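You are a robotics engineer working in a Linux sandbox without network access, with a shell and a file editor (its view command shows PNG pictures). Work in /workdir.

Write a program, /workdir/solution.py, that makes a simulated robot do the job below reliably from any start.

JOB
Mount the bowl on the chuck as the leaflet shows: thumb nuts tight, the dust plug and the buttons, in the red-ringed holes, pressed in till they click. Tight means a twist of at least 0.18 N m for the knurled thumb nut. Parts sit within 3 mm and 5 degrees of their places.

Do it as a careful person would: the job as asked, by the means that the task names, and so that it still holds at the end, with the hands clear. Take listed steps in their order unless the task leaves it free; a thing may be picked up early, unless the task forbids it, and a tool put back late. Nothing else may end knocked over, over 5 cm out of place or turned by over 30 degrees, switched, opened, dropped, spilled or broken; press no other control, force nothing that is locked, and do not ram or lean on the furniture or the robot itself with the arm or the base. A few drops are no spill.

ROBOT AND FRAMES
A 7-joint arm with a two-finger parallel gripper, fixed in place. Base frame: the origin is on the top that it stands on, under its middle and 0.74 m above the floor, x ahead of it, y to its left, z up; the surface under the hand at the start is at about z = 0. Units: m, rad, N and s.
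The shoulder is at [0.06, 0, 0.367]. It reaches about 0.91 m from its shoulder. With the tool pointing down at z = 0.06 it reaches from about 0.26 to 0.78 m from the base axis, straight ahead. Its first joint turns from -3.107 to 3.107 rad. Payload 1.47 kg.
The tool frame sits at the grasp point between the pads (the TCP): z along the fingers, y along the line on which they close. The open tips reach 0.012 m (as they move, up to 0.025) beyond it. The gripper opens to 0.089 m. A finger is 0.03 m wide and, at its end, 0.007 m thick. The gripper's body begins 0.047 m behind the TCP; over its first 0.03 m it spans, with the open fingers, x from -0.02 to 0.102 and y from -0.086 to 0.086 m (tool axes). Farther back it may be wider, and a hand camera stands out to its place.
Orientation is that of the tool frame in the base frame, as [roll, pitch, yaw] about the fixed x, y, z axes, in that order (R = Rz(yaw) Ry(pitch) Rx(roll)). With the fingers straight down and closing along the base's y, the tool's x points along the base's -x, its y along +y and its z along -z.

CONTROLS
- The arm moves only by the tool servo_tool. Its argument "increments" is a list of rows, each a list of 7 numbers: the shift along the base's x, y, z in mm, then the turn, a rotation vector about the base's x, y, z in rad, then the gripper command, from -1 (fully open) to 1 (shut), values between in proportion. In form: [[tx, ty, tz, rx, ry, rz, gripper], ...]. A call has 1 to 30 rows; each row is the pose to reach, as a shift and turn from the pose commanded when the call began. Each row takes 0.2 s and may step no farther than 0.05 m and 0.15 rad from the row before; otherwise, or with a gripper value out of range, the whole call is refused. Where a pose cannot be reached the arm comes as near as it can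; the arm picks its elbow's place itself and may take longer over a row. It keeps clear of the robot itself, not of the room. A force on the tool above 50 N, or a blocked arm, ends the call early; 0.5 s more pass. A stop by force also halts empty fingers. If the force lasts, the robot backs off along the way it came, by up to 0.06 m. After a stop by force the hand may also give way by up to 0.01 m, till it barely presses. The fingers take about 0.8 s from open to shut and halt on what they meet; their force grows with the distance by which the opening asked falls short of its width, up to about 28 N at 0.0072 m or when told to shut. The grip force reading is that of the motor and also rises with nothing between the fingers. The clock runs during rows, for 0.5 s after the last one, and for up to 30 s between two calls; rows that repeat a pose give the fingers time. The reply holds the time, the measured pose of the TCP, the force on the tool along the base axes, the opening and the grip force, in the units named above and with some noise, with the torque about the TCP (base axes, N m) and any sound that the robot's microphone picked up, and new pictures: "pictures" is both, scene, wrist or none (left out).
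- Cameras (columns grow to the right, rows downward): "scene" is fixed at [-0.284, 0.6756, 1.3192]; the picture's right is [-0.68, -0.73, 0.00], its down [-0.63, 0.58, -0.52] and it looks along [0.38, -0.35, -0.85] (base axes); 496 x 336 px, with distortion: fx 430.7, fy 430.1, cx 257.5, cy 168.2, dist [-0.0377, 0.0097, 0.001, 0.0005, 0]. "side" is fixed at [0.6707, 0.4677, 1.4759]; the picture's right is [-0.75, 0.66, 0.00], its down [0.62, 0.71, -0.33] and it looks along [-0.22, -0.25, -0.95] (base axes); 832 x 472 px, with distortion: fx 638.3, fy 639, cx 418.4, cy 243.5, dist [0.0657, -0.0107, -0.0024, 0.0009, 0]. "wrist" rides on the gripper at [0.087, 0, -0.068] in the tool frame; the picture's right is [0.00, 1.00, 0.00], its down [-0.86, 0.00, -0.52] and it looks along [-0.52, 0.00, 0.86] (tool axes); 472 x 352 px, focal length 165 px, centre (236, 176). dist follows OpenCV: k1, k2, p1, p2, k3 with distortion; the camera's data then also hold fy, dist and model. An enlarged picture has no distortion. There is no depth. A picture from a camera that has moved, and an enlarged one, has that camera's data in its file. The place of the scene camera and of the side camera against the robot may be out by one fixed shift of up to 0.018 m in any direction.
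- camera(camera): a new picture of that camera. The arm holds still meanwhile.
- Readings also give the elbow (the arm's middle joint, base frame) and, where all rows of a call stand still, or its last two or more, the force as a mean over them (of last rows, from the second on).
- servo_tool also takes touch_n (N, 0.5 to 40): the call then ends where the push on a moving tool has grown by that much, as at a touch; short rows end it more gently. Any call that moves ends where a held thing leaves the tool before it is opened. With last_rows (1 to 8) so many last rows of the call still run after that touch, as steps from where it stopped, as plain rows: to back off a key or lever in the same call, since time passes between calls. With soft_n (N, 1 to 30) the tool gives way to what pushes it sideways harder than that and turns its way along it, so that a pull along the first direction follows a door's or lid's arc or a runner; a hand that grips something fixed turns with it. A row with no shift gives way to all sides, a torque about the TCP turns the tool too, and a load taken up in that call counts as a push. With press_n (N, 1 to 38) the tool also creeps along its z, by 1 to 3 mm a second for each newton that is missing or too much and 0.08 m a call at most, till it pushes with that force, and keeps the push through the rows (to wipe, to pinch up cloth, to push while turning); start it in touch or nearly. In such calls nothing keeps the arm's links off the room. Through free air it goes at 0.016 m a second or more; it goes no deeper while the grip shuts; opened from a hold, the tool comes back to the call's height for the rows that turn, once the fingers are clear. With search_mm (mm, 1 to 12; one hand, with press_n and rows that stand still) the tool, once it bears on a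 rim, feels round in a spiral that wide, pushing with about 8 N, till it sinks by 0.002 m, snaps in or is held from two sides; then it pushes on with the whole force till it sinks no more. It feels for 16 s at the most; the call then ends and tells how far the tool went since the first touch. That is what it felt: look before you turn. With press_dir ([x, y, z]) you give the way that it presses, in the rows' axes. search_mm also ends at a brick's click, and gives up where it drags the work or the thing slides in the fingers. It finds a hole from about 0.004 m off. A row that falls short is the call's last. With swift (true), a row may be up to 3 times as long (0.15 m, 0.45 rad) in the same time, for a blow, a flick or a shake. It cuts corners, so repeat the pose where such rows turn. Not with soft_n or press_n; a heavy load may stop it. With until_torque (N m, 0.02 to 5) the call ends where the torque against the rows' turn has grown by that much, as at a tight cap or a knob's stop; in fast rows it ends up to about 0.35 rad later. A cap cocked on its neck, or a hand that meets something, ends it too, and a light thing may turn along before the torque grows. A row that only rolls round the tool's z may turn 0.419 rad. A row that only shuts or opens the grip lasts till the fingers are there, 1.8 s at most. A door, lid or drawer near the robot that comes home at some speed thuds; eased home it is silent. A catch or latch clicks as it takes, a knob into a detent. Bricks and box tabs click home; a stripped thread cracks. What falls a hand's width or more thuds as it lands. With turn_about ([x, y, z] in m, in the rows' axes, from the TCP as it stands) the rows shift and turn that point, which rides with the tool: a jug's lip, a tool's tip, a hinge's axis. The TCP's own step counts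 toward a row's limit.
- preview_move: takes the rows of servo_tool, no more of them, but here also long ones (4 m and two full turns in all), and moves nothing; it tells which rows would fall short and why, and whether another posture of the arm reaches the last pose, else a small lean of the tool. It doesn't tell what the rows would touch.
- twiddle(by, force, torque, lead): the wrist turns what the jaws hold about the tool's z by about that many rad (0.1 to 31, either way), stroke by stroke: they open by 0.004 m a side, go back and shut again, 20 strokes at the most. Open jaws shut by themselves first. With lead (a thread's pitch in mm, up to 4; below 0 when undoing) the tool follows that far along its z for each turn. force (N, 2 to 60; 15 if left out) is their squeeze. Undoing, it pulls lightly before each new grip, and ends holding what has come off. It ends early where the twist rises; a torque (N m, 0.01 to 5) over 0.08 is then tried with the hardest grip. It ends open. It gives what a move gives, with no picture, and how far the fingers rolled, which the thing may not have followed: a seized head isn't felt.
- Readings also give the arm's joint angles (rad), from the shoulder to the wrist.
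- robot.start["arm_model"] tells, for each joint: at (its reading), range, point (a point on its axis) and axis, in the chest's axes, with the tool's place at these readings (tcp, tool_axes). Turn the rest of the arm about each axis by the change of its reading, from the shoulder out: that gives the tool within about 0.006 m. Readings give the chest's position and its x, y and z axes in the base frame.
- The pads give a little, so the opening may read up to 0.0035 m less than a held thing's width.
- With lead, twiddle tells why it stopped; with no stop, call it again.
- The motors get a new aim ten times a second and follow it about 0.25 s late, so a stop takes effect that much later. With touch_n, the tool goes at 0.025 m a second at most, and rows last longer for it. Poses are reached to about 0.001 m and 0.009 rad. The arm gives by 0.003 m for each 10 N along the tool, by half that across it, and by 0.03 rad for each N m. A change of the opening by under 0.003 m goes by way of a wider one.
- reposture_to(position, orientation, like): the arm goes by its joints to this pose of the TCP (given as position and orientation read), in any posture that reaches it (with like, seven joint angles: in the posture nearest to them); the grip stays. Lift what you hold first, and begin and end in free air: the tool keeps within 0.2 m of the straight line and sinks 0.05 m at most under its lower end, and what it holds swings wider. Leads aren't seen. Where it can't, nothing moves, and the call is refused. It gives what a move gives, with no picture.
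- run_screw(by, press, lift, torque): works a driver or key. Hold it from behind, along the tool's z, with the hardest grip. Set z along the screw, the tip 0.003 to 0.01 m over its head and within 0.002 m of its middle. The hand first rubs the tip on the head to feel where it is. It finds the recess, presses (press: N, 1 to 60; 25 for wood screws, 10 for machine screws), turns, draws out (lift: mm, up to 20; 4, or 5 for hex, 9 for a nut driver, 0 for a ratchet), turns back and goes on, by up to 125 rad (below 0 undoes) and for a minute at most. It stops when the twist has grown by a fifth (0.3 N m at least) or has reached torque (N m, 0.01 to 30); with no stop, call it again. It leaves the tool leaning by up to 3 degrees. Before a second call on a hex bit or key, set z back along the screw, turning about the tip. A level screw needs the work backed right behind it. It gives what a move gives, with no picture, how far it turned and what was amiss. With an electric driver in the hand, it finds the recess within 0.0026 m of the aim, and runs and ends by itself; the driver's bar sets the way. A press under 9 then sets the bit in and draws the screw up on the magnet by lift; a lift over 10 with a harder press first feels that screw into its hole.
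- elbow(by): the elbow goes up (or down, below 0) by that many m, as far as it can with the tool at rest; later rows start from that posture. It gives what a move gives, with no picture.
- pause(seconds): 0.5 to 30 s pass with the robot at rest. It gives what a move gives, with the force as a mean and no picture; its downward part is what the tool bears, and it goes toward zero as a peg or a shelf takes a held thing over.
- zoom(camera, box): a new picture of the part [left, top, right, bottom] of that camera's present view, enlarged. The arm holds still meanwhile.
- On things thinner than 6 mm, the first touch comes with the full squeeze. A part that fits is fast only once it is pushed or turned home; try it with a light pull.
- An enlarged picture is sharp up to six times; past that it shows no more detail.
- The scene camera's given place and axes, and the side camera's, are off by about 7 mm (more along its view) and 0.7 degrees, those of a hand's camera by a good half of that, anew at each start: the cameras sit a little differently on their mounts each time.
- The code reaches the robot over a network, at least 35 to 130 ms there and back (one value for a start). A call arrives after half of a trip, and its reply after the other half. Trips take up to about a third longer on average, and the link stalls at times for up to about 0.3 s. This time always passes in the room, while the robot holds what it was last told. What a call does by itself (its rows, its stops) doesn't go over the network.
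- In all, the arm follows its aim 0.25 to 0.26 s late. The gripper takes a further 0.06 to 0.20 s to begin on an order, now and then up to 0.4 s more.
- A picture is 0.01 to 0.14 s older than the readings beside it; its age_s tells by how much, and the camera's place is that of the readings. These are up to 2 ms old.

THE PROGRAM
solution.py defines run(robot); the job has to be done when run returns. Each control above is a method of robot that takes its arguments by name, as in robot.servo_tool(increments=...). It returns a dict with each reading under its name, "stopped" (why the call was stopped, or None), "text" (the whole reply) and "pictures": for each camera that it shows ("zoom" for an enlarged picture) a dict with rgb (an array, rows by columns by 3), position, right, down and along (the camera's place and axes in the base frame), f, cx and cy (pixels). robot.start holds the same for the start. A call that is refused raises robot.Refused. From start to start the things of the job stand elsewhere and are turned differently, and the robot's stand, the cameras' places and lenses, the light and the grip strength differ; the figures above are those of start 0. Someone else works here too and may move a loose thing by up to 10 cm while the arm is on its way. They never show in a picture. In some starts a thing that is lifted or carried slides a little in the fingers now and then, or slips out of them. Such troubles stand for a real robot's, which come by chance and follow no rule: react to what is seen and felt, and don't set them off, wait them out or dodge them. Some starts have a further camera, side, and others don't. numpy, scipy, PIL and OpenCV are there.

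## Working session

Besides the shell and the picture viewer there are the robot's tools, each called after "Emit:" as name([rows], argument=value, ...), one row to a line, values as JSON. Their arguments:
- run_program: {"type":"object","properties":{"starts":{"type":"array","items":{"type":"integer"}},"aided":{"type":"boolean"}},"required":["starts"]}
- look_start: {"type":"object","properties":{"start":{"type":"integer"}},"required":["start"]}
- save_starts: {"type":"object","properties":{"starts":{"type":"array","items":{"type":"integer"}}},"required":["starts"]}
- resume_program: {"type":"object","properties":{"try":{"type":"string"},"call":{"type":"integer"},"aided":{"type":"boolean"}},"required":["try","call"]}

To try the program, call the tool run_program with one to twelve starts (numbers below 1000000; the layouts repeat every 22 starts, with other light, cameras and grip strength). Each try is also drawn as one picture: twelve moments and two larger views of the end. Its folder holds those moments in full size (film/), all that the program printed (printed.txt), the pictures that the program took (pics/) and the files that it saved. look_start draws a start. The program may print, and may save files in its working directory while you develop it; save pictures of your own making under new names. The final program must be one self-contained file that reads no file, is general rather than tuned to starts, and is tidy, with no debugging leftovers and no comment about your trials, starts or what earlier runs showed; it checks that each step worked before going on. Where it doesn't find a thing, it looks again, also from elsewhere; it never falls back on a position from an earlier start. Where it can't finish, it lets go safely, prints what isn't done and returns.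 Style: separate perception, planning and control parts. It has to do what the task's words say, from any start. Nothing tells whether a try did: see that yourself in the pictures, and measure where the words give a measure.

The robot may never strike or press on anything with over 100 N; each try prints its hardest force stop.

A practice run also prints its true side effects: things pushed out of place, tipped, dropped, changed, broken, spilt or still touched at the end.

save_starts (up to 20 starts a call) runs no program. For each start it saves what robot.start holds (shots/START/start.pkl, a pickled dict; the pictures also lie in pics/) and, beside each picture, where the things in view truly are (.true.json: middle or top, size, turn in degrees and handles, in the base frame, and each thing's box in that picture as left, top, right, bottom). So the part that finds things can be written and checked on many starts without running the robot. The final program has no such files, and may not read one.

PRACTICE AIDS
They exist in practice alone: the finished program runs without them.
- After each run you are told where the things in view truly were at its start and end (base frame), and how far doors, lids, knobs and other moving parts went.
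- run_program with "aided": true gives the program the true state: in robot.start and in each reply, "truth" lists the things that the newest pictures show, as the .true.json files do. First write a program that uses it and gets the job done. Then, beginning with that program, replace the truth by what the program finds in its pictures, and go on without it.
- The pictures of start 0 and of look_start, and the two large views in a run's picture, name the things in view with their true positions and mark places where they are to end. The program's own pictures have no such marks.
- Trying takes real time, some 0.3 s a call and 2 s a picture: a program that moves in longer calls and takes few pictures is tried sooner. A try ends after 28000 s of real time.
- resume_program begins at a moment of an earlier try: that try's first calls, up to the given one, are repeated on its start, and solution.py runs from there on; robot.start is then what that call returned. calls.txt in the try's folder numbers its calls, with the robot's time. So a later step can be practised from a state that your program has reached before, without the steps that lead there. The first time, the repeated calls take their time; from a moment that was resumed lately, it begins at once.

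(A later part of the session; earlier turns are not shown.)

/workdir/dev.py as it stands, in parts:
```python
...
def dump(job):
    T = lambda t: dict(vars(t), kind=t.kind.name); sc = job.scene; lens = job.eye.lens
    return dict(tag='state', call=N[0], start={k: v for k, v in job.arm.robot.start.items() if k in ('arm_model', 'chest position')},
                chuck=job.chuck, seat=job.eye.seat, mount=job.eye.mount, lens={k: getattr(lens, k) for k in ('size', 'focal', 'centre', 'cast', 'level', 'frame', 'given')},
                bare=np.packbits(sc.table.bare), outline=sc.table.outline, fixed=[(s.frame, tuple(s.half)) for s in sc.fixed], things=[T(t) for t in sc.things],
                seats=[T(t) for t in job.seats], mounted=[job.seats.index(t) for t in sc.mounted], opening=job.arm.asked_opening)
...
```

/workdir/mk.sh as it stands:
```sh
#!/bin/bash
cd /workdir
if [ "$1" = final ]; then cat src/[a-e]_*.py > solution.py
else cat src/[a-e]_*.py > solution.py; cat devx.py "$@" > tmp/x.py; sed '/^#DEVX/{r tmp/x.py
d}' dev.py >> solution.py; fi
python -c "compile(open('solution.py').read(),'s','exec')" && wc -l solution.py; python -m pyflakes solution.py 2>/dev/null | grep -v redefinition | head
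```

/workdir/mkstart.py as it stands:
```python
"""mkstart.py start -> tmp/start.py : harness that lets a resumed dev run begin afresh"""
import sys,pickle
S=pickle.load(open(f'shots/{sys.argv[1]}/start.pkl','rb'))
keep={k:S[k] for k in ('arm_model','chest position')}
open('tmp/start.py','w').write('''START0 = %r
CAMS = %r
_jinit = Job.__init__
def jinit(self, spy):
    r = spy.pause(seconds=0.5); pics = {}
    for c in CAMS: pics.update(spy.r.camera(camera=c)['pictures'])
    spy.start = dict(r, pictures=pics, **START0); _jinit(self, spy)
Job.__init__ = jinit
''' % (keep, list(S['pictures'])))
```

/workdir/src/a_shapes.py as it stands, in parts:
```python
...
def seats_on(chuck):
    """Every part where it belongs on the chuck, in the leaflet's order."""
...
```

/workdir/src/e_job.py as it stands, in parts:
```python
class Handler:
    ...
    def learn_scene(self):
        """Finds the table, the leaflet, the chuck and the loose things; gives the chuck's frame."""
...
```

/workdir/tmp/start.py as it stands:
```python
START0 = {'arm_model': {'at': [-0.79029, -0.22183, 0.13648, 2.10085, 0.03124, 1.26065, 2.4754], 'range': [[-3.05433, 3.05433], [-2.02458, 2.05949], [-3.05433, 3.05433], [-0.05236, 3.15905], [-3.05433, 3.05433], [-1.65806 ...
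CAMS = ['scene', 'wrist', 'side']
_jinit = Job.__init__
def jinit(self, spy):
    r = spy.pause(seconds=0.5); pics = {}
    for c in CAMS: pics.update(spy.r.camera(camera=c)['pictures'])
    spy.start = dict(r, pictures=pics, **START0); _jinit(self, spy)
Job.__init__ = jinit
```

View /workdir/tmp/m.png

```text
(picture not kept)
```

```bash
cd /workdir && sed -n 150,360p src/b_view2.py
```

```text
                                 min(step / 2, 0.0005) if fine else step)
        return fit

    most = max(fit.area for fit in fits)
    rivals = [refined(fit) for fit in fits if fit.area >= most - 0.1 * abs(most)]
    thing, _, match = max(rivals, key=lambda fit: fit.area)
    if kind is NUT and thing.stance == "upright" and fine:
        top = thing.spot @ shift(z=NUT.height)
        bores = [(view, bore) for view in views for _, bore in spots(view, -view.light, top, NUT_BORE, 0.009, 0.6)[:1]]
        thing.askew = any(np.linalg.norm(bore - top[:3, 3]) > 0.0032 for _, bore in bores)
        if not thing.askew and any(shows_cone(view, bore) for view, bore in bores):
            thing, _, match = refined(Fit(replace(thing, stance="inverted"), 0, 0))
    thing.blur = min(view.pixel_size(thing.middle) for view in views)
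    return thing, match


def shows_cone(view, bore):
    """Whether a standing nut has its cone up: the flat round its bore then ends early, in an edge or at the table."""
    def around(radius, angles):
        return bore + np.c_[polar(radius, angles), np.zeros(len(angles))]

    circle, behind = np.radians(np.arange(0, 360, 10)), bearing(bore - view.position) + np.linspace(-0.5, 0.5, 9)
    inner, outer = view.sample(view.light, [around(NUT_FOOT - 0.001, circle), around(NUT_FOOT + 0.001, circle)])
    return np.median(np.abs(inner - outer)) > 0.18 or view.sample(view.table, [around(0.011, behind)]).mean() > 0.3


def detect(view, table):
    """The loose things that a view shows on the table."""
    things = []
    for kind in KINDS:
        mask = view.surfaces[kind.surface]
        if kind is BUTTON:
            mask = mask | view.surfaces["steel"]
        mask = opened(mask & ~view.hidden, 3)
        count, labels, stats, centres = cv2.connectedComponentsWithStats(mask.astype(np.uint8))
        for label in range(1, count):
            area, pixel = stats[label, cv2.CC_STAT_AREA], centres[label] + 0.5
            point = view.on_level(pixel, kind.height / 2)
            if area < 12 or table.inside(point) < 0.005 or not 0.3 < area / disc_area(view, point, kind) < 4:
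                continue
            thing = Thing(kind, shift(*point[:2]), blur=view.pixel_size(point))
            expected, blob = view.silhouette(thing.pieces()).sum(), labels == label
            rim = widened(blob, 4) & ~widened(blob, 2)
            least = 0.4 if kind.topples or kind is JAW else 0.6
            if not least < area / expected < 2.2 or view.table[rim].mean() < 0.35:
                continue
            if kind is BUTTON and np.median(view.light[blob]) > -0.2:
                continue
            if not view.shows(point, min(0.8 * kind.radius, 0.03) / thing.blur):
                continue
            if not kind.topples:
                thing, match = measure([view], thing, 0.04, fine=False)
                if match < 0.62:
                    continue
            things.append(thing)
    return things


def disc_area(view, point, kind):
    return np.pi * (0.8 * kind.radius / view.pixel_size(point)) ** 2


def find_perched(views, kind, scene, frame, reach, without=None):
    """A small part that lies on top of other things within reach of the frame's origin, or None.

    It is the free place, close over some solid, that has the part's colour in the views that can see it."""
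    step = 0.004
    cells = level_grid(shift(*frame[:2, 3]), reach + 0.03, step) + np.arange(0, 0.145, step)[:, None, None, None] * UP
    alike = [thing for thing in scene.things + scene.mounted if thing.kind is kind and thing is not without]

    def room_to(solids):
        near = [solid for solid in solids if solid.distance(cells[::6, ::6, ::6]).min() < 0.02]
        return np.min([solid.distance(cells) for solid in near] + [np.ones(cells.shape[:-1])], 0)

    room = room_to(scene.solids(without))
    room_to_alike = room_to(solid for thing in alike for solid in thing.solids())
    supported = np.any([np.roll(room, levels, 0) < 0.002 for levels in range(2, 6)], 0)
    room = np.minimum(room, room_to(STAND))
    within = (np.linalg.norm(cells[..., :2] - frame[:2, 3], axis=-1) < reach) & (cells[..., 2] > 0.018)
    points = cells[supported & within & (room > 0.007) & (room_to_alike > 0.008)]
    if not len(points):
        return None

    def meets(blocked, directions, distances):
        passed = points + distances[:, None, None] * directions
        indices = np.round((passed - cells[0, 0, 0]) / step).astype(int)[..., ::-1]
        indices = np.clip(indices + 1, 0, np.array(room.shape) + 1)
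        return np.pad(blocked, 1)[tuple(np.moveaxis(indices, -1, 0))].any(0)

    ayes, noes = np.zeros((2, len(points)))
    for view in views:
        sights = view.sight(points)
        size = max(3, round(0.012 / view.pixel_size(points.mean(0))))
        coloured = cv2.blur(view.unmistakable[kind.surface].astype(np.float32), (size, size))
        colour = view.sample(coloured, points[None])[0]
        seen = view.sample(~(view.hidden if kind is BUTTON else view.behind_hand), points[None])[0] > 0.99
        seen &= ~meets(room < 0.002, -sights, np.arange(0.006, 0.2, 0.006))
        ayes += seen * (colour > 0.5) * colour * ~meets(room_to_alike < 0.005, sights, np.arange(0, 0.12, 0.008))
        noes += seen * np.maximum(1 - colour / 0.5, 0)
    scores = ayes - 2 * noes
    if scores.max() < 2.4:
        return None
    best = points[(scores > 0.8 * scores.max()) & (np.linalg.norm(points - points[scores.argmax()], axis=1) < 0.02)]
    return Thing(kind, shift(*best.mean(0) - kind.waist * UP), blur=0.0, perched=True)


def red_rings(view, jaw, leeway):
    """The middles of the red rings that show on a jaw with about this frame."""
    redness = np.clip(view.red, 0.1, 0.6)
    rings = []
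    for hole in RED_HOLES:
        found = spots(view, redness, jaw @ shift(*hole), RING_RADIUS, leeway, bore=HOLE_RADIUS + 0.0005)
        rings.append(found[0][1] if found else None)
    return rings


def shows_mounted(view, seat):
    """Whether the view shows a round part on its seat. A button is known by the steel cap in its top."""
    if seat.kind is BUTTON:
        return bool(spots(view, view.light, seat.frame @ shift(z=BUTTON.height), BUTTON_CAP, 0.005, 0.7))
    fit = fit_silhouette([view], seat, "upright", [0], 0.008, seat.kind.radius / 40)
    return fit.match > 0.7 and np.linalg.norm(fit.thing.middle - seat.middle) < 0.003


class Scene:
    """What is known of the table and of all that stands on it."""

    def __init__(self, table, fixed):
        self.table, self.fixed = table, fixed
        self.things, self.mounted = [], []
        self.mistakes = []        # sightings that a closer look did not bear out

    def solids(self, without=None):
        others = [thing for thing in self.things + self.mounted if thing is not without]
        return self.fixed + [solid for thing in others for solid in thing.solids()]

    def loose(self, kind):
        return [thing for thing in self.things if thing.kind is kind]

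    def note(self, view):
        """Forgets the things whose place the view shows bare, and adds those that it shows beside the fixed ones."""
        self.table.note(view)
        self.things = [thing for thing in self.things if bare_share(view, thing) < 0.7]
        known = self.fixed + [solid for thing in self.mounted for solid in thing.solids()]
        view.hidden = widened(view.hidden, 2) | view.silhouette([solid.outline() for solid in known])
        for new in detect(view, self.table):
            same = [thing for thing in self.things if thing.may_be(new)]
            if not same:
                new.failures = sum(mistake.may_be(new) for mistake in self.mistakes)
                self.things.append(new)
            elif new.blur < same[0].blur:
                same[0].adopt(new)
        self.things = [thing for thing in self.things if not self.is_covered(thing)]

    def flat_things(self):
        return self.loose(PEG_BOARD) + self.loose(JAW)

    def may_be_perched(self, thing):
        """Whether a small part that seems to stand on the table may lie on the edge of a flat thing."""
        return thing.kind.topples and any(
            solid.distance(thing.middle) < 0.03 for flat in self.flat_things() for solid in flat.solids())

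    def is_covered(self, thing):
        """Whether a small part cannot stand on the table where it seems to: it is glare, or it lies on top."""
        return thing.kind.topples and not thing.perched and any(
            flat.covers(thing.middle) for flat in self.flat_things())

    def unseen(self):
        """A mask over the table's map: places not seen bare, with no known thing on them."""
        points = self.table.points
        mask = ~self.table.bare & (self.table.inside(points) > 0.01)
        mask &= np.linalg.norm(points[..., :2] - ARM_FOOT, axis=-1) < 0.92
        for solid in self.solids() + STAND:
            mask[mask] = solid.distance(points[mask]) > 0.012
        return opened(mask, 3)


def bare_share(view, thing):
    """How much of the thing's outline shows the bare table; 0 if the view can't tell."""
    if not view.shows(thing.middle, 5) or view.pixel_size(thing.middle) > thing.kind.radius / 4:
        return 0.0
    outline = view.silhouette(thing.pieces())
    return (view.lit_table & outline & ~view.hidden).sum() / max(outline.sum(), 1)


def slid(tool, amounts):
    """The motion of a part that slides between the pads: along the tool's x and z, and about its y."""
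    return tool @ shift(amounts[0], 0, amounts[1]) @ PINCH @ pitch(amounts[2]) @ np.linalg.inv(tool @ PINCH)


def jaw_in_hand(view, tool, frame):
    """The frame of a held jaw, fitted to its red rings and the holes in its tongue; None if they don't show."""
    for sag in (0, 0.15, -0.15, 0.3, -0.3, 0.45, -0.45, 0.6, -0.6, 0.8, -0.8):
        guess = slid(tool, (0, 0, sag)) @ frame
        marks = list(zip(RED_HOLES, red_rings(view, guess, 0.012)))
        for hole in JAW_HOLES[:2]:
            found = spots(view, -view.light, guess @ shift(*hole), HOLE_RADIUS, 0.008, 0.7)
            marks += [(hole, point) for _, point in found[:1]]
        marks = [(hole, view.project(point)) for hole, point in marks if point is not None]
        if len(marks) < 2:
            continue
        holes, pixels = map(np.array, zip(*marks))

        def misfit(amounts):
            errors = view.project(apply(slid(tool, amounts) @ frame, holes)) - pixels
            return np.r_[errors.ravel() * view.pixel_size(tool[:3, 3]), amounts * (0.3, 0.2, 0.003)]

        fit = least_squares(misfit, (0, 0, sag), x_scale=(0.001, 0.001, 0.02))
        if np.abs(fit.fun[:-3]).max() < 0.002:
            return slid(tool, fit.x) @ frame
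    return None
```

```bash
cd /workdir && sed -n 322,356p runs/057_start139/calls.txt | tr '\n' ';'; python - <<'E'
rows=[l.split() for l in open('/workdir/runs/057_start139/calls.txt') if l[0].isdigit()]
ab={'preview_move':'p','reposture_to':'R','servo_tool':'s','twiddle':'T','zoom':'z'}
print()
for i in range(0,400,50):
    print(rows[i][0], rows[i][1], ''.join(ab.get(r[3],'?') for r in rows[i:i+50]))
E
ls runs/057_start139/film
```

```text
322 635.6 s twiddle;323 636.6 s servo_tool;324 638.3 s servo_tool;325 639.9 s servo_tool;326 640.8 s reposture_to;327 640.8 s preview_move;328 642.5 s servo_tool;329 644.3 s servo_tool;330 645.3 s servo_tool;331 648.0 s reposture_to;332 649.6 s servo_tool;333 649.6 s zoom;334 649.7 s zoom;335 652.5 s reposture_to;336 652.5 s zoom;337 652.6 s zoom;338 654.8 s servo_tool;339 658.6 s reposture_to;340 658.7 s preview_move;341 658.7 s zoom;342 661.4 s servo_tool;343 663.5 s servo_tool;344 664.9 s servo_tool;345 667.0 s servo_tool;346 668.8 s servo_tool;347 670.3 s reposture_to;348 671.4 s reposture_to;349 672.7 s reposture_to;350 674.3 s servo_tool;351 674.3 s zoom;352 676.3 s reposture_to;353 676.3 s zoom;354 678.4 s reposture_to;355 680.4 s reposture_to;356 680.5 s zoom;
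1 0.9 sRRzzRzzRzzRzzRzzRzzRzzRzzRzzRzRzRzRzRzRzRzzRzzsRR
51 58.9 RpzsssssRRRpssssssRRRszzRzzsRpzsssssRpssssssRszzRz
101 143.6 zRRzzRRzzRzzRzzRzzRzzRzzRzzsRRRpzsssssRRRRRRRpssss
151 217.7 ssRRRRszzRzzsRpzsssssRpsssszsRpsssRszzRzzsRpzsssss
201 290.2 zRRpzsssssRszRzzRzzsRpzssssszRpzsssssRszRzzRzzsRpz
251 370.2 ssssszRpzsssssRszRzzRzzsRpzssssszRpzsssssRszRzzRRz
301 451.9 zsRRRpzsssssRRpssTsTsTsssRpsssRszzRzzsRpzsssssRRRs
351 674.3 zRzRRzzRzzRzzRzzRzzRzzRzzRzzRzzRzRRzRRRzRRzRRzRzRz
00_0s.png
01_38s.png
02_78s.png
03_123s.png
04_179s.png
05_254s.png
06_397s.png
07_636s.png
08_906s.png
09_1116s.png
10_1320s.png
11_1509s.png
```

Emit:
save_starts(starts=[139])

```text
shots/139: start.pkl, pics/000_scene.true.json, pics/000_wrist.true.json, pics/000_side.true.json
```

```bash
cd /workdir && python mkstart.py 139 && cat > tmp/r2.py <<'E'
def main(job):
    job.arm.asked_opening = job.arm.opening
    job.chuck = job.learn_scene(); job.seats = seats_on(job.chuck); DATA.append(dump(job))
E
./mk.sh tmp/start.py tmp/r2.py; sed -n 104,125p src/c_plan2.py; grep -n "perched" src/*.py
```

```text
2340 solution.py
def holds_to_fetch(kind):
    """Wide holds on the middle of a perched part, however it lies."""
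    width, sunk = max(kind.width, kind.height), shift(z=kind.waist - 0.007 - kind.tips_at)
    return [Hold(kind, shift(-back * np.sign(tilt), 0, up) @ sunk @ holding_pose(kind, width, tilt, [0]), width,
                 abs(tilt) + 200 * (up + back), "upright")
            for tilt in TILTS for back, up in ((0, 0), (0, 0.004), (0.005, 0.002))]


@dataclass(eq=False)
class Way:
    """Poses that the tool passes in straight lines: in from free air, to the goal in the middle, and out again."""

    poses: np.ndarray
    cost: float
    hold: Hold = None
    opening: float = FULL_OPENING
    thing: Thing = None           # the part as it stands at the goal
    rolls: bool = False           # the wrist needs room to roll both ways at the goal
    drags: bool = False           # the fingertips press on the part's top and take it along
    posture: np.ndarray = None    # at the first pose

    @property
src/a_shapes.py:296:    perched: bool = False         # it fell onto something else, and only its middle is known
src/a_shapes.py:313:        leeway = 0.04 if self.perched else max(0.018, 0.7 * self.kind.radius)
src/b_view2.py:212:def find_perched(views, kind, scene, frame, reach, without=None):
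src/b_view2.py:253:    return Thing(kind, shift(*best.mean(0) - kind.waist * UP), blur=0.0, perched=True)
src/b_view2.py:307:    def may_be_perched(self, thing):
src/b_view2.py:314:        return thing.kind.topples and not thing.perched and any(
src/c_plan2.py:105:    """Wide holds on the middle of a perched part, however it lies."""
src/c_plan2.py:232:        backs = (0.04, 0.08, 0.12) if thing.perched else (0.04, 0.08) if purpose == "take" else ()
src/c_plan2.py:233:        height = self.HOVER_ON_CHUCK if purpose == "seat" or thing.perched else self.HOVER
src/c_plan2.py:237:        if purpose == "seat" or thing.perched:
src/c_plan2.py:245:            inward, away = (loaded, empty) if purpose != "take" else (empty, empty if thing.perched else loaded)
src/c_plan2.py:304:        if thing.perched:
src/e_job.py:152:        found = find_perched(views, kind, self.scene, frame, reach, instead)
src/e_job.py:180:        if thing.perched:
src/e_job.py:219:        if not thing.perched and bare_share(self.eye.close_up(thing.middle, 0.035 + thing.kind.radius), thing) > 0.3:
src/e_job.py:222:        if not (arrived or np.linalg.norm(pose_gap(arm.tool, goal)[0]) < (0.007 if thing.perched else 0.002)):
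src/e_job.py:232:        if not (self.comes_loose() if thing.perched else arm.holds(way.hold.width)):
src/e_job.py:353:        if thing.perched or self.scene.may_be_perched(thing):
```

Emit:
resume_program(try="057_start139", call=1, aided=true)

```text
start 139: the program ran to its end; ended at 44 s after 47 calls; force stops 0; side effects: none; picture: runs/059_start139/film.png
truly, at the start (base frame, m): bowl jaw middle [0.178, 0.312, 0.005], turned 28.0 degrees; bowl jaw middle [0.158, 0.497, 0.005], turned 158.0 degrees; bowl jaw middle [0.365, 0.357, 0.005], turned -1.0 degrees; bowl jaw middle [0.456, 0.553, 0.005], turned -98.0 degrees; upturned cherry bowl middle [0.564, -0.326, 0.035], turned -117.0 degrees; red dust plug middle [0.216, -0.064, 0.013], turned 153.0 degrees; knurled thumb nut middle [0.451, 0.174, 0.009], turned 9.0 degrees; rubber button middle [0.065, -0.313, 0.015], turned 77.0 degrees; rubber button middle [0.396, -0.277, 0.015], turned 81.0 degrees; knurled thumb nut middle [0.465, -0.07, 0.009], turned 25.0 degrees; rubber button middle [0.435, -0.183, 0.015], turned -145.0 degrees; rubber button middle [0.213, -0.008, 0.015], turned -137.0 degrees; knurled thumb nut middle [0.387, 0.226, 0.009], turned -91.0 degrees; rubber button middle [0.137, -0.233, 0.015], turned -48.0 degrees; rubber button middle [0.36, -0.113, 0.015], turned 164.0 degrees; knurled thumb nut middle [0.548, 0.015, 0.009], turned 83.0 degrees
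truly, at the end (base frame, m): bowl jaw middle [0.178, 0.312, 0.005], turned 28.0 degrees; bowl jaw middle [0.158, 0.497, 0.005], turned 158.0 degrees; bowl jaw middle [0.365, 0.357, 0.005], turned -1.0 degrees; bowl jaw middle [0.456, 0.553, 0.005], turned -98.0 degrees; upturned cherry bowl middle [0.564, -0.326, 0.035], turned -117.0 degrees; red dust plug middle [0.216, -0.064, 0.013], turned 153.0 degrees; knurled thumb nut middle [0.451, 0.174, 0.009], turned 9.0 degrees; rubber button middle [0.065, -0.313, 0.015], turned 77.0 degrees; rubber button middle [0.396, -0.277, 0.015], turned 81.0 degrees; knurled thumb nut middle [0.465, -0.07, 0.009], turned 25.0 degrees; rubber button middle [0.435, -0.183, 0.015], turned -145.0 degrees; rubber button middle [0.213, -0.008, 0.015], turned -137.0 degrees; knurled thumb nut middle [0.387, 0.226, 0.009], turned -91.0 degrees; rubber button middle [0.137, -0.233, 0.015], turned -48.0 degrees; rubber button middle [0.36, -0.113, 0.015], turned 164.0 degrees; knurled thumb nut middle [0.548, 0.015, 0.009], turned 83.0 degrees
[43] done
calls 44 real 52s cpu 7s
```

```bash
cd /workdir && diff -r src_bak8 src && echo same; ls runs | tail -3; ls -la runs/059_start139
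```

```text
same
057_start142
057_start143
059_start139
total 1348
drwxr-xr-x   4 agent agent    4096 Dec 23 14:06 .
drwxr-xr-x 167 agent agent    4096 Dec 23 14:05 ..
-rw-r--r--   1 agent agent     862 Jan  1  1970 calls.txt
-rw-r--r--   1 agent agent   34515 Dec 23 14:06 data.pkl
drwxr-xr-x   2 agent agent    4096 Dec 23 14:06 film
-rw-r--r--   1 agent agent 1191834 Jan  1  1970 film.png
-rw-r--r--   1 agent agent    3664 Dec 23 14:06 log.txt
drwxr-xr-x   2 agent agent    4096 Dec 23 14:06 pics
-rw-r--r--   1 agent agent      35 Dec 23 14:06 printed.txt
-rw-r--r--   1 agent agent  119245 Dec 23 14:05 solution.py
```

```bash
cd /workdir && diff -r src src_bak8 && echo same; cp final_v8.py solution.py; cat mk.sh; wc -l src/*.py; ls runs | tail -5
```

```text
same
#!/bin/bash
cd /workdir
if [ "$1" = final ]; then cat src/[a-e]_*.py > solution.py
else cat src/[a-e]_*.py > solution.py; cat devx.py "$@" > tmp/x.py; sed '/^#DEVX/{r tmp/x.py
d}' dev.py >> solution.py; fi
python -c "compile(open('solution.py').read(),'s','exec')" && wc -l solution.py; python -m pyflakes solution.py 2>/dev/null | grep -v redefinition | head
   339 src/a_shapes.py
   186 src/b_view.py
   360 src/b_view2.py
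   231 src/c_plan.py
   355 src/c_plan2.py
   145 src/d_arm.py
   583 src/e_job.py
  2199 total
057_start140
057_start141
057_start142
057_start143
059_start139
```

```bash
cd /workdir && cat src/e_job.py
```

```text
class Handler:
    """Looks for parts, takes them and puts them down."""

    SURVEY_HEIGHT = 0.34

    def __init__(self, robot):
        self.arm = Arm(robot)
        self.eye = Eye(robot, self.arm)
        self.start_views = [View(picture) for picture in robot.start["pictures"].values()]
        self.scene = Scene(TableMap(self.start_views), [cylinder(shift(), 1.5, 0, 0.27)])
        self.planner = Planner(self.arm.chain, self.scene)
        self.chuck = None
        self.hold = None          # on the part in the fingers
        self.taken = None         # that part as it last stood, till it is let go where it was meant to be

    # Getting about

    def travel(self, ways):
        """Goes to the beginning of the best way that can be got to and followed, and gives that way, or None."""
        arm, tried, blocked = self.arm, [], []
        for way in ways:
            if len(tried) == 8 or len(blocked) == 2:
                break
            if (any(Router.length(way.posture, posture) < 0.15 for posture in tried)
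                    or any(np.abs(way.poses[0] - tool).max() < 0.4 for tool in blocked)):
                continue
            tried.append(way.posture)
            opening = min(arm.asked_opening, way.opening)
            balls = self.hold.balls() if self.hold else hand_balls(opening)
            route = self.planner.route(arm.posture, way.posture, balls)
            if not route:
                continue
            arm.open_to(opening)
            if not self.follow(route):
                blocked.append(way.poses[0])
                continue
            if not self.hold:
                arm.open_to(way.opening)
            if len(way.poses) == 1 or arm.can_pass(way.poses[1:]):
                return way
            self.planner.spoilt.append(way.goal)
        return None

    def follow(self, route):
        """Passes the postures of a route; tells whether it could. Where the hand meets something, it goes back."""
        for posture in route:
            last = self.arm.posture
            arrived = self.arm.swing(posture)
            self.check_grip()
            if self.arm.force > 8:
                self.arm.swing(last)
                return False
            if not arrived:
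                return False
        return True

    def check_grip(self):
        if self.hold and not self.arm.holds(self.hold.width):
            raise Setback(f"the {self.hold.kind.name} is not in the fingers")

    def go_to(self, tool):
        """Brings the open hand to a pose in free air; tells whether it could."""
        ways = self.planner.followable([Way(tool[None], 0)], self.arm.posture, hand_balls(FULL_OPENING))
        return self.travel(ways) is not None

    def face(self, point, distance, **wishes):
        """Brings the camera to where it sees a point; tells whether it could."""
        return self.travel(self.planner.viewpoints(point, distance, self.arm.posture, **wishes)) is not None

    # Looking

    def survey(self, side=-1):
        """Sweeps the camera round over the table; gives the views."""
        views = []
        for azimuth in np.radians(np.arange(-125, 150, 25)):
            point = ARM_FOOT + polar(0.36, azimuth)
            tool = shift(*point, self.SURVEY_HEIGHT) @ tool_down(azimuth + side * np.pi / 2, 0.15)
            if self.scene.table.inside(point) > -0.03 and self.go_to(tool):
                views += self.eye.halves()
        return views

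    def learn_scene(self):
        """Finds the table, the leaflet, the chuck and the loose things; gives the chuck's frame."""
        self.arm.rise_to(self.SURVEY_HEIGHT + 0.01, step=0.03)
        views = []
        for side in (-1, 1):
            views += self.survey(side)
            table = self.scene.table = TableMap(views)
            for view in self.start_views:
                table.note(view)
            middle, leaflet = find_chuck(views, table), find_leaflet(views, table)
            if middle is None or leaflet is None:
                continue
            self.scene.fixed = leaflet_solids(leaflet) + [cylinder(shift(*middle), BOARD_RADIUS, 0, STUD_TOP)]
            views += self.circle(np.r_[middle, BOARD_TOP])
            fit = calibrate(views, middle)
            if fit is not None:
                chuck, self.eye.seat = fit
                views = [self.eye.corrected(view) for view in views]
                self.scene.table = TableMap(views)
                self.scene.fixed = leaflet_solids(true_up_leaflet(views, leaflet)) + chuck_solids(chuck)
                for view in views:
                    self.scene.note(view)
                return chuck
        raise Stuck("the chuck or the leaflet was not found")

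    def circle(self, middle):
        """Views of the chuck with the hand turned many ways."""
        views, outward = [], bearing(middle[:2] - ARM_FOOT)
        for turn, tilt, ray, distance in ((-2.2, 0, 0.15, 0.3), (-1.1, 0.35, 0.15, 0.27), (0, 0, 0.15, 0.28),
                                          (1.1, -0.2, 0.15, 0.3), (2.2, 0.2, 0.15, 0.3), (2.8, 0, 0.15, 0.25)):
            if self.go_to(aimed_at(middle, outward + turn, tilt, ray, distance)):
                views.append(self.eye.close_up(middle, 0.16))
        return views

    def look_round(self, spot):
        point = np.r_[spot[:2], 0.01]
        if self.face(point, 0.28):
            self.scene.note(self.eye.close_up(point, 0.2))

    def look_at_unseen(self):
        """Looks at the patches of the table that have not been seen bare, one at each step."""
        points, looked = self.scene.table.points, np.zeros_like(self.scene.table.bare)
        for _ in range(12):
            depth = cv2.distanceTransform((self.scene.unseen() & ~looked).astype(np.uint8), cv2.DIST_L2, 3)
            if not depth.any():
                return
            point = points[np.unravel_index(depth.argmax(), depth.shape)]
            looked |= np.linalg.norm(points - point, axis=-1) < 0.07
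            yield self.look_round(point)

    def views_of(self, point, radius, without=None):
        """Pictures of a place, each from another side, for as long as they are asked for."""
        sights = []
        for _ in range(3):
            if self.face(point, 0.12 + radius, without=without, unlike=sights):
                view = self.eye.close_up(point, radius)
                sights.append(view.sight(point))
                yield view

    def look_on_top(self, kind, frame, height, reach=0.13, instead=None):
        """Looks for a part that fell onto what stands at the frame; at the chuck, also under the jaws.

        What it finds may take the place of an earlier sighting."""
        views = list(self.views_of(apply(frame, (0, 0, height)), reach + 0.02, instead))
        for angle in np.radians(np.arange(22.5, 360, 45)) if frame is self.chuck else ():
            point = apply(frame, (*polar(0.09, angle), 0.035))
            if self.face(point, 0.24, like=frame[:3, :3] @ (*polar(-0.8, angle), -0.6)):
                views.append(self.eye.close_up(point, 0.11))
        found = find_perched(views, kind, self.scene, frame, reach, instead)
        if found:
            found.failures = instead.failures if instead else 0
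            self.scene.things = [thing for thing in self.scene.things if thing is not instead] + [found]
        else:
            for view in views:
                self.scene.note(view)

    def looks_for(self, kind, trail):
        """Looks in ever less likely places for a part, first along the trail on which it was lost."""
        yield from map(self.look_round, trail) if len(trail) else self.look_at_unseen()
        for side in (1, -1):
            self.scene.table.bare[:] = False
            for view in self.survey(side):
                self.scene.note(view)
            yield
            yield from self.look_at_unseen()
            if kind.topples:
                yield self.look_on_top(kind, self.chuck, 0.125)
                yield from (self.look_on_top(kind, flat.spot, 0.03) for flat in self.scene.flat_things())

    def search(self, kind, trail=()):
        """Looks for one more part of a kind; tells whether there is one."""
        known = len(self.scene.loose(kind))
        return any(len(self.scene.loose(kind)) > known for _ in self.looks_for(kind, trail))

    def inspect(self, thing):
        """Looks at a part and its neighbours from two sides, and notes just how they stand."""
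        if thing.perched:
            return
        kind, middle, wide, close = thing.kind, thing.middle, [], []
        for _ in range(2):
            sights = [view.sight(middle) for view in close]
            if not self.face(middle, 0.17 + 0.8 * kind.radius, without=thing, unlike=sights):
                break
            wide.append(self.eye.close_up(middle, 0.13 + 0.5 * kind.radius))
            self.scene.note(wide[-1])
            if thing not in self.scene.things:
                raise Setback(f"the {kind.name} is not where it was")
            close.append(self.eye.close_up(thing.middle, 0.035 + kind.radius))
        if not close:
            raise Setback(f"the {kind.name} cannot be looked at")
        found, match = measure(close, thing, 0.015)
        if match < (0.4 if kind.topples else 0.7):
            self.scene.things.remove(thing)
            self.scene.mistakes.append(thing)
            raise Setback(f"what was taken for a {kind.name} is none")
        thing.adopt(found)
        for other in self.scene.things:
            is_near = np.linalg.norm(other.middle - thing.middle) < 0.1 + other.kind.radius
            if other is not thing and other.blur > 0.0005 and is_near:
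                found, match = measure(wide, other, 0.012, fine=False)
                if match > (0.4 if other.kind.topples else 0.62):
                    other.adopt(found)

    # Taking and leaving

    def take(self, thing, seat):
        """Takes an inspected part, for its seat or to put it down in a better way."""
        if thing.askew and thing.failures < 3:
            raise NoHold(f"the {thing.kind.name} stands askew")
        arm, ways = self.arm, self.planner.take(thing, seat, self.arm.posture)
        can_leave = functools.cache(lambda hold: bool(self.planner.put_down(thing, hold, arm.posture)))
        way = self.travel(way for way in ways if way.hold.ends == "seated" or can_leave(way.hold))
        if way is None:
            raise NoHold(f"the {thing.kind.name} cannot be reached")
        hover, near, goal, aside, away = way.poses
        if not thing.perched and bare_share(self.eye.close_up(thing.middle, 0.035 + thing.kind.radius), thing) > 0.3:
            raise Setback(f"the {thing.kind.name} is not where it was")
        arrived = arm.move(near, touch_n=5) and arm.move(goal, 0.005, touch_n=4)
        if not (arrived or np.linalg.norm(pose_gap(arm.tool, goal)[0]) < (0.007 if thing.perched else 0.002)):
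            arm.move(near, 0.01)
            arm.move(hover)
            self.planner.spoilt.append(goal)
            raise (NoHold if thing.failures % 2 else Setback)(f"the fingers could not get round the {thing.kind.name}")
        arm.shut()
        self.scene.things.remove(thing)
        miss = np.linalg.inv(goal) @ arm.tool
        miss[1, 3] = 0            # the fingers centre the part between them
        self.hold, self.taken = replace(way.hold, tool=way.hold.tool @ miss), thing
        if not (self.comes_loose() if thing.perched else arm.holds(way.hold.width)):
            self.let_go(way.opening)
        arm.move(aside, 0.005)
        arm.move(away, 0.012)
        if self.hold is None:
            self.planner.spoilt.append(goal)
            raise Setback(f"the fingers did not close on the {thing.kind.name} as they should")
        self.check_grip()

    def comes_loose(self):
        """Tries with a light pull whether the fingers have shut on something loose."""
        grasp = self.arm.aim
        if self.still_holds() and not self.arm.move(shift(z=0.006) @ grasp, 0.001, touch_n=6):
            self.arm.move(grasp, 0.002)
            return False
        return self.still_holds()

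    def jaw_has_slid(self):
        """Looks at a held jaw, and notes how it sits in the fingers if that has changed.

        The other parts hang straight, and how far they sank is felt when they land."""
        if self.hold.kind is not JAW or self.hold.hangs:
            return False
        tool = self.arm.tool
        frame = tool @ np.linalg.inv(self.hold.tool)
        found = jaw_in_hand(self.eye.close_up(frame[:3, 3], 1.1 * JAW.radius + 0.012), tool, frame)
        if found is None:
            self.hold = replace(self.hold, hangs=True)
            self.arm.rise_to(0.22)
            return True
        move, turn = pose_gap(frame, found)
        if np.linalg.norm(move) < 0.0012 and np.linalg.norm(turn) < 0.035:
            return False
        self.hold = replace(self.hold, tool=np.linalg.inv(found) @ tool)
        return True

    def carry(self, plan):
        """Carries the held part to the beginning of the best of the planned ways; gives that way, or None."""
        self.jaw_has_slid()
        for _ in range(4):
            way = self.travel(plan())
            if way is None or not self.jaw_has_slid():
                break
        return way

    def put_down(self):
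        """Puts the held part on a free spot of the table; gives it as it should then stand."""
        arm, thing = self.arm, self.taken
        if self.hold.ends == "seated":
            self.hold = replace(self.hold, ends="upright")
        way = self.carry(lambda: self.planner.put_down(thing, self.hold, arm.posture))
        if way is None:
            raise Stuck(f"there is no way to put the {thing.kind.name} down")
        _, near, goal, aside, away = way.poses
        if self.hold.hangs:
            self.lay_flat(way)
        elif arm.move(near, touch_n=4) and arm.move(shift(z=0.006) @ goal, 0.005, touch_n=3):
            arm.move(shift(z=-0.005) @ goal, 0.0005, touch_n=1.5)
        self.check_grip()
        self.let_go(way.opening)
        moves = thing.moves + (way.thing.stance == thing.stance)
        placed = replace(way.thing, blur=0.002, failures=thing.failures, moves=moves)
        self.scene.things.append(placed)
        self.taken = None
        arm.move(aside, 0.008)
        arm.move(away)
        return placed

    def lay_flat(self, way):
        """Stands a hanging jaw on its far end and lowers the held end in an arc, so that its top comes up."""
        overhang = 1.05 * way.thing.frame[:3, :3] @ self.hold.overhang()
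        for angle in np.radians([0, 20, 40, 60, 75, 90]):
            offset = overhang * (1 - np.sin(angle)) + np.linalg.norm(overhang) * np.cos(angle) * UP
            self.arm.move(shift(*offset) @ way.goal, 0.005, touch_n=8)

    def let_go(self, opening):
        self.arm.open_to(opening)
        self.hold = None

    def make_room(self, thing):
        """Pushes or draws a part toward more room, or else takes away the part next to it."""
        arm = self.arm
        way = self.travel(self.planner.shoves(thing, arm.posture))
        if way is not None:
            _, near, start, end, aside, away = way.poses
            self.planner.spoilt.append(end)
            if arm.move(near, touch_n=5) and arm.move(start, 0.005, touch_n=3):
                arm.move(end, 0.003, **dict(press_n=6, press_dir=[0, 0, -1]) if way.drags else dict(touch_n=8))
            arm.move(shift(*pose_gap(end, aside)[0]) @ arm.aim, 0.008)
            arm.rise_to(away[2, 3])
            return
        gaps = {other: np.linalg.norm(other.middle - thing.middle) - other.kind.radius - thing.kind.radius
                for other in self.scene.things if other is not thing and other.kind is not PEG_BOARD}
        other = min(gaps, key=lambda other: gaps[other] + 0.02 * other.failures, default=None)
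        if other is not None and gaps[other] < 0.06:
            other.failures += 1
            self.inspect(other)
            self.take(other, None)
            self.put_down()

    def still_holds(self):
        """Whether the taken part is between the fingers at all, if perhaps turned."""
        self.hold = replace(self.hold, width=self.arm.opening) if self.hold and self.arm.opening > 0.002 else None
        return self.hold is not None

    def recover(self, thing, setback):
        """Empties the hand after a setback with a part, and looks again at where it happened."""
        thing.failures += 1
        while self.hold or setback:
            no_hold, setback = isinstance(setback, NoHold), None
            with contextlib.suppress(Setback):
                self.arm.rise_to(0.2 if self.still_holds() else 0.13)
                if self.hold:
                    thing = self.put_down()
                elif no_hold:
                    self.make_room(thing)
        lost, self.taken = self.taken, None
        if lost:
            ends = lost.spot[:2, 3], self.arm.tool[:2, 3]
            self.search(lost.kind, np.linspace(*ends, int(np.linalg.norm(ends[1] - ends[0]) / 0.15 + 1.5)))
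            return
        if thing.perched or self.scene.may_be_perched(thing):
            self.look_on_top(thing.kind, shift(*thing.middle[:2]), max(thing.middle[2], 0.03), 0.05, thing)
        self.look_round(thing.spot[:, 3])

    def stand_clear(self):
        """Sets down what the hand still holds, and lifts the hand."""
        with contextlib.suppress(Setback, Stuck):
            if self.still_holds():
                self.put_down()
        if self.still_holds():
            self.arm.move(shift(z=-lowest(self.arm.tool[None], self.hold.balls())[0]) @ self.arm.aim, 0.005, touch_n=3)
            self.let_go(self.hold.width + 0.01)
        self.arm.rise_to(0.3, 0.02)


class Job(Handler):
    """The leaflet's steps."""

    TWISTS = (0.25, 0.25, 0.25, 0.22, 0.22, 0.21)      # asked of a thumb nut in turn, all with a margin over 0.18 N m

    def run(self):
        self.chuck = self.learn_scene()
        self.seats = seats_on(self.chuck)
        self.clear_round_chuck()
        for seat in self.seats:
            if seat is self.seats_of(BUTTON)[0]:
                self.find_red_holes()
            self.mount(seat)

    def seats_of(self, kind):
        return [seat for seat in self.seats if seat.kind is kind]

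    def left_to_do(self):
        mounted = collections.Counter(seat.kind for seat in self.scene.mounted)
        return [f"{kind.name} ({kind.count - mounted[kind]})" for kind in PARTS if mounted[kind] < kind.count]

    def from_chuck(self, thing):
        return np.linalg.norm(thing.spot[:2, 3] - self.chuck[:2, 3])

    def would_be_hemmed_in(self, thing):
        """Whether a part would be hard to get at once the jaws are on."""
        self.scene.mounted = self.seats[:-1]
        ways = self.planner.take(thing, self.seats_of(thing.kind)[0], self.arm.posture)
        self.scene.mounted = []
        return not ways or ways[0].cost > 4

    def clear_round_chuck(self):
        """Moves away the small parts that the jaws would hem in."""
        cleared = set()
        for _ in range(30):
            waiting = [thing for thing in self.scene.loose(NUT) + self.scene.loose(BUTTON)
                       if self.from_chuck(thing) < 0.27 and thing not in cleared and thing.failures < 4]
            if not waiting:
                return
            thing = min(waiting, key=lambda thing: (thing.failures, self.from_chuck(thing)))
            try:
                self.inspect(thing)
                if self.would_be_hemmed_in(thing):
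                    self.take(thing, None)
                    thing = self.put_down()
                cleared.add(thing)
            except Setback as setback:
                self.recover(thing, setback)

    def mount(self, seat):
        """Finds a part for the seat, stands it up if need be, and makes it fast there."""
        kind, thing = seat.kind, None
        for attempt in range(16):
            if attempt == 8 or not self.scene.loose(kind):
                self.search(kind)
            if not self.scene.loose(kind):
                raise Stuck(f"no further {kind.name} was found")
            if thing not in self.scene.things:
                thing = min(self.scene.loose(kind), key=lambda thing: (thing.failures, self.from_chuck(thing)))
            try:
                self.inspect(thing)
                self.take(thing, seat)
                if self.hold.ends == "seated":
                    return self.fit(seat)
                thing = self.put_down()
            except Setback as setback:
                self.recover(thing, setback)
                thing = None
        raise Stuck(f"a {kind.name} could not be mounted")

    def fit(self, seat):
        """Brings the held part to its seat, makes it fast there, and checks that it is."""
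        arm, kind, clicks = self.arm, seat.kind, self.arm.clicks
        for _ in range(2):
            way = self.carry(lambda: self.planner.seat(seat, [self.hold], arm.posture))
            if way is None:
                raise Setback(f"the {kind.name} cannot be brought over its seat")
            if self.insert(kind, way.poses[2]):
                break
            self.planner.spoilt.append(way.goal)
            self.withdraw(way, 0.004)
        else:
            raise Setback(f"the {kind.name} does not go onto its seat")
        if kind is NUT:
            self.screw_down(seat, way)
        else:
            self.let_go(way.opening)
            self.withdraw(way)
        self.scene.mounted.append(seat)
        if kind is JAW:
            self.look_at_rings(seat)
        elif kind is not NUT and not self.is_seen_on(seat):
            self.scene.mounted.remove(seat)
            if kind is BOWL:
                self.scene.things.append(replace(seat, blur=0.0))
                self.taken = None
            raise Setback(f"the {kind.name} is not on its seat")
        self.taken = None
        if kind.clicks:
            self.press_home(seat, clicks)

    def withdraw(self, way, step=0.008):
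        self.arm.move(shift(z=way.poses[-1][2, 3] - self.arm.aim[2, 3]) @ self.arm.aim, step)

    def insert(self, kind, goal):
        """Lowers the held part onto its stud or into its hole; tells whether it went in."""
        arm, clicks = self.arm, self.arm.clicks

        def left():
            self.check_grip()
            return arm.tool[2, 3] - goal[2, 3]

        if not arm.move(shift(z=kind.lead_in + 0.008) @ goal, 0.005, touch_n=4):
            return False
        arm.move(shift(z=-0.004) @ goal, 0.001, touch_n=3)
        if kind is NUT:
            if left() > kind.lead_in - 0.001:
                arm.feel_for_hole(8, 3)
            return left() < kind.lead_in + 0.002
        within = 0.003 if kind is JAW else 0.55 * kind.lead_in
        if kind.clicks and left() < kind.lead_in - 0.0015 and arm.clicks == clicks:
            arm.move(shift(z=-0.004) @ goal, 0.001, touch_n=11)
        for _ in range(2):
            if left() > within and arm.clicks == clicks:
                arm.feel_for_hole(8 if kind is BOWL else 12, 4)
            if kind.clicks and left() < kind.lead_in and arm.clicks == clicks:
                arm.move(shift(z=-0.008) @ goal, 0.001, touch_n=18)
        if kind is BOWL and left() < within and np.linalg.norm(pose_gap(arm.tool, goal)[0][:2]) > 0.001:
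            arm.move(shift(z=0.004) @ arm.aim, 0.002)
            arm.move(shift(z=0.003) @ goal, 0.001, touch_n=4)
            arm.move(shift(z=-0.004) @ goal, 0.001, touch_n=3)
        return left() < within or arm.clicks > clicks

    def screw_down(self, seat, way):
        """Turns the nut on its stud till it is tight, and feels whether it is down on its jaw."""
        arm = self.arm
        for _ in range(8):
            tight = self.tighten(way.goal)
            self.let_go(NUT.width + 0.008)
            self.withdraw(way)
            excess = self.press_top(seat, 3)
            if excess < -0.002:
                raise Setback("the thumb nut is not on its stud")
            if tight and excess < 0.0015:
                return
            self.planner.spoilt.append(way.goal)
            way = self.travel(self.planner.seat(seat, holds_to_mount(NUT), arm.posture))
            if way is None:
                break
            arm.move(shift(z=excess) @ way.goal, 0.005, touch_n=4)
        raise Stuck("a thumb nut does not get tight on its jaw")

    def tighten(self, goal):
        """Turns the nut down, and follows it with the tool as far as the goal; tells whether it got tight."""
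        arm, height = self.arm, self.arm.tool[2, 3] - goal[2, 3]
        for asked in self.TWISTS:
            turns, twist = arm.twiddle(THREAD_PITCH if height > 0.001 else 0.0001, asked)
            if twist is None or twist >= min(self.TWISTS):
                return twist is not None
            height = max(height - turns * THREAD_PITCH, 0)
            lag = arm.tool[2, 3] - goal[2, 3] - height
            if abs(lag) > 0.001:
                arm.move(shift(z=-lag) @ arm.aim, 0.005, touch_n=4)
        return False

    def press_home(self, seat, clicks):
        """Presses a part in its hole down flat, till there is one more click and it is felt to be all the way in."""
        for force in (32, 38):
            excess, clicked = self.press_top(seat, force), self.arm.clicks > clicks
            if clicked and excess < 0.0006:
                return
        if excess > (0.002 if clicked else 0.001):
            self.scene.mounted.remove(seat)
            raise Stuck(f"a {seat.kind.name} does not click home")

    def press_top(self, seat, force):
        """Presses on a mounted part with the shut fingertips; gives how far it stands over its seat."""
        arm, way = self.arm, self.travel(self.planner.presses(seat, self.arm.posture))
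        if way is None:
            raise Stuck(f"the top of a {seat.kind.name} cannot be reached")
        if arm.move(shift(z=0.004 + seat.kind.clicks * seat.kind.lead_in / 2) @ way.goal, 0.005, touch_n=4):
            arm.move(shift(z=-0.002 - 0.0004 * force) @ way.goal, 0.001, touch_n=force)
        excess = arm.tool[2, 3] - way.goal[2, 3]
        self.withdraw(way, 0.015)
        return excess

    def is_seen_on(self, seat):
        """Looks whether the part that was just let go is on its seat."""
        radius = 0.02 + seat.kind.radius
        views = itertools.chain([self.eye.close_up(seat.middle, radius)], self.views_of(seat.middle, radius, seat))
        return any(shows_mounted(view, seat) for view in views)

    def look_at_rings(self, jaw):
        """The middles of the red rings of a jaw on its seat."""
        rings = [None] * len(RED_HOLES)
        for view in self.views_of(apply(jaw.frame, RED_HOLES.mean(0)), 0.07, jaw):
            rings = [new if known is None else known for known, new in zip(rings, red_rings(view, jaw.frame, 0.004))]
            if all(ring is not None for ring in rings):
                return rings
        raise Stuck("a jaw's red rings are not where they belong")

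    def find_red_holes(self):
        """Puts the buttons' seats into the red rings."""
        rings = [ring for jaw in self.seats_of(JAW) for ring in self.look_at_rings(jaw)]
        for button, ring in zip(self.seats_of(BUTTON), rings):
            button.spot = shift(*ring - BUTTON_PIN * UP)


def run(robot):
    job = Job(robot)
    try:
        job.run()
        print("All parts are mounted.")
    except Exception as trouble:  # whatever stops the job, the hand is to end empty and clear
        print(f"{type(trouble).__name__}: {trouble}. Not mounted: {', '.join(job.left_to_do())}.")
    job.stand_clear()
```

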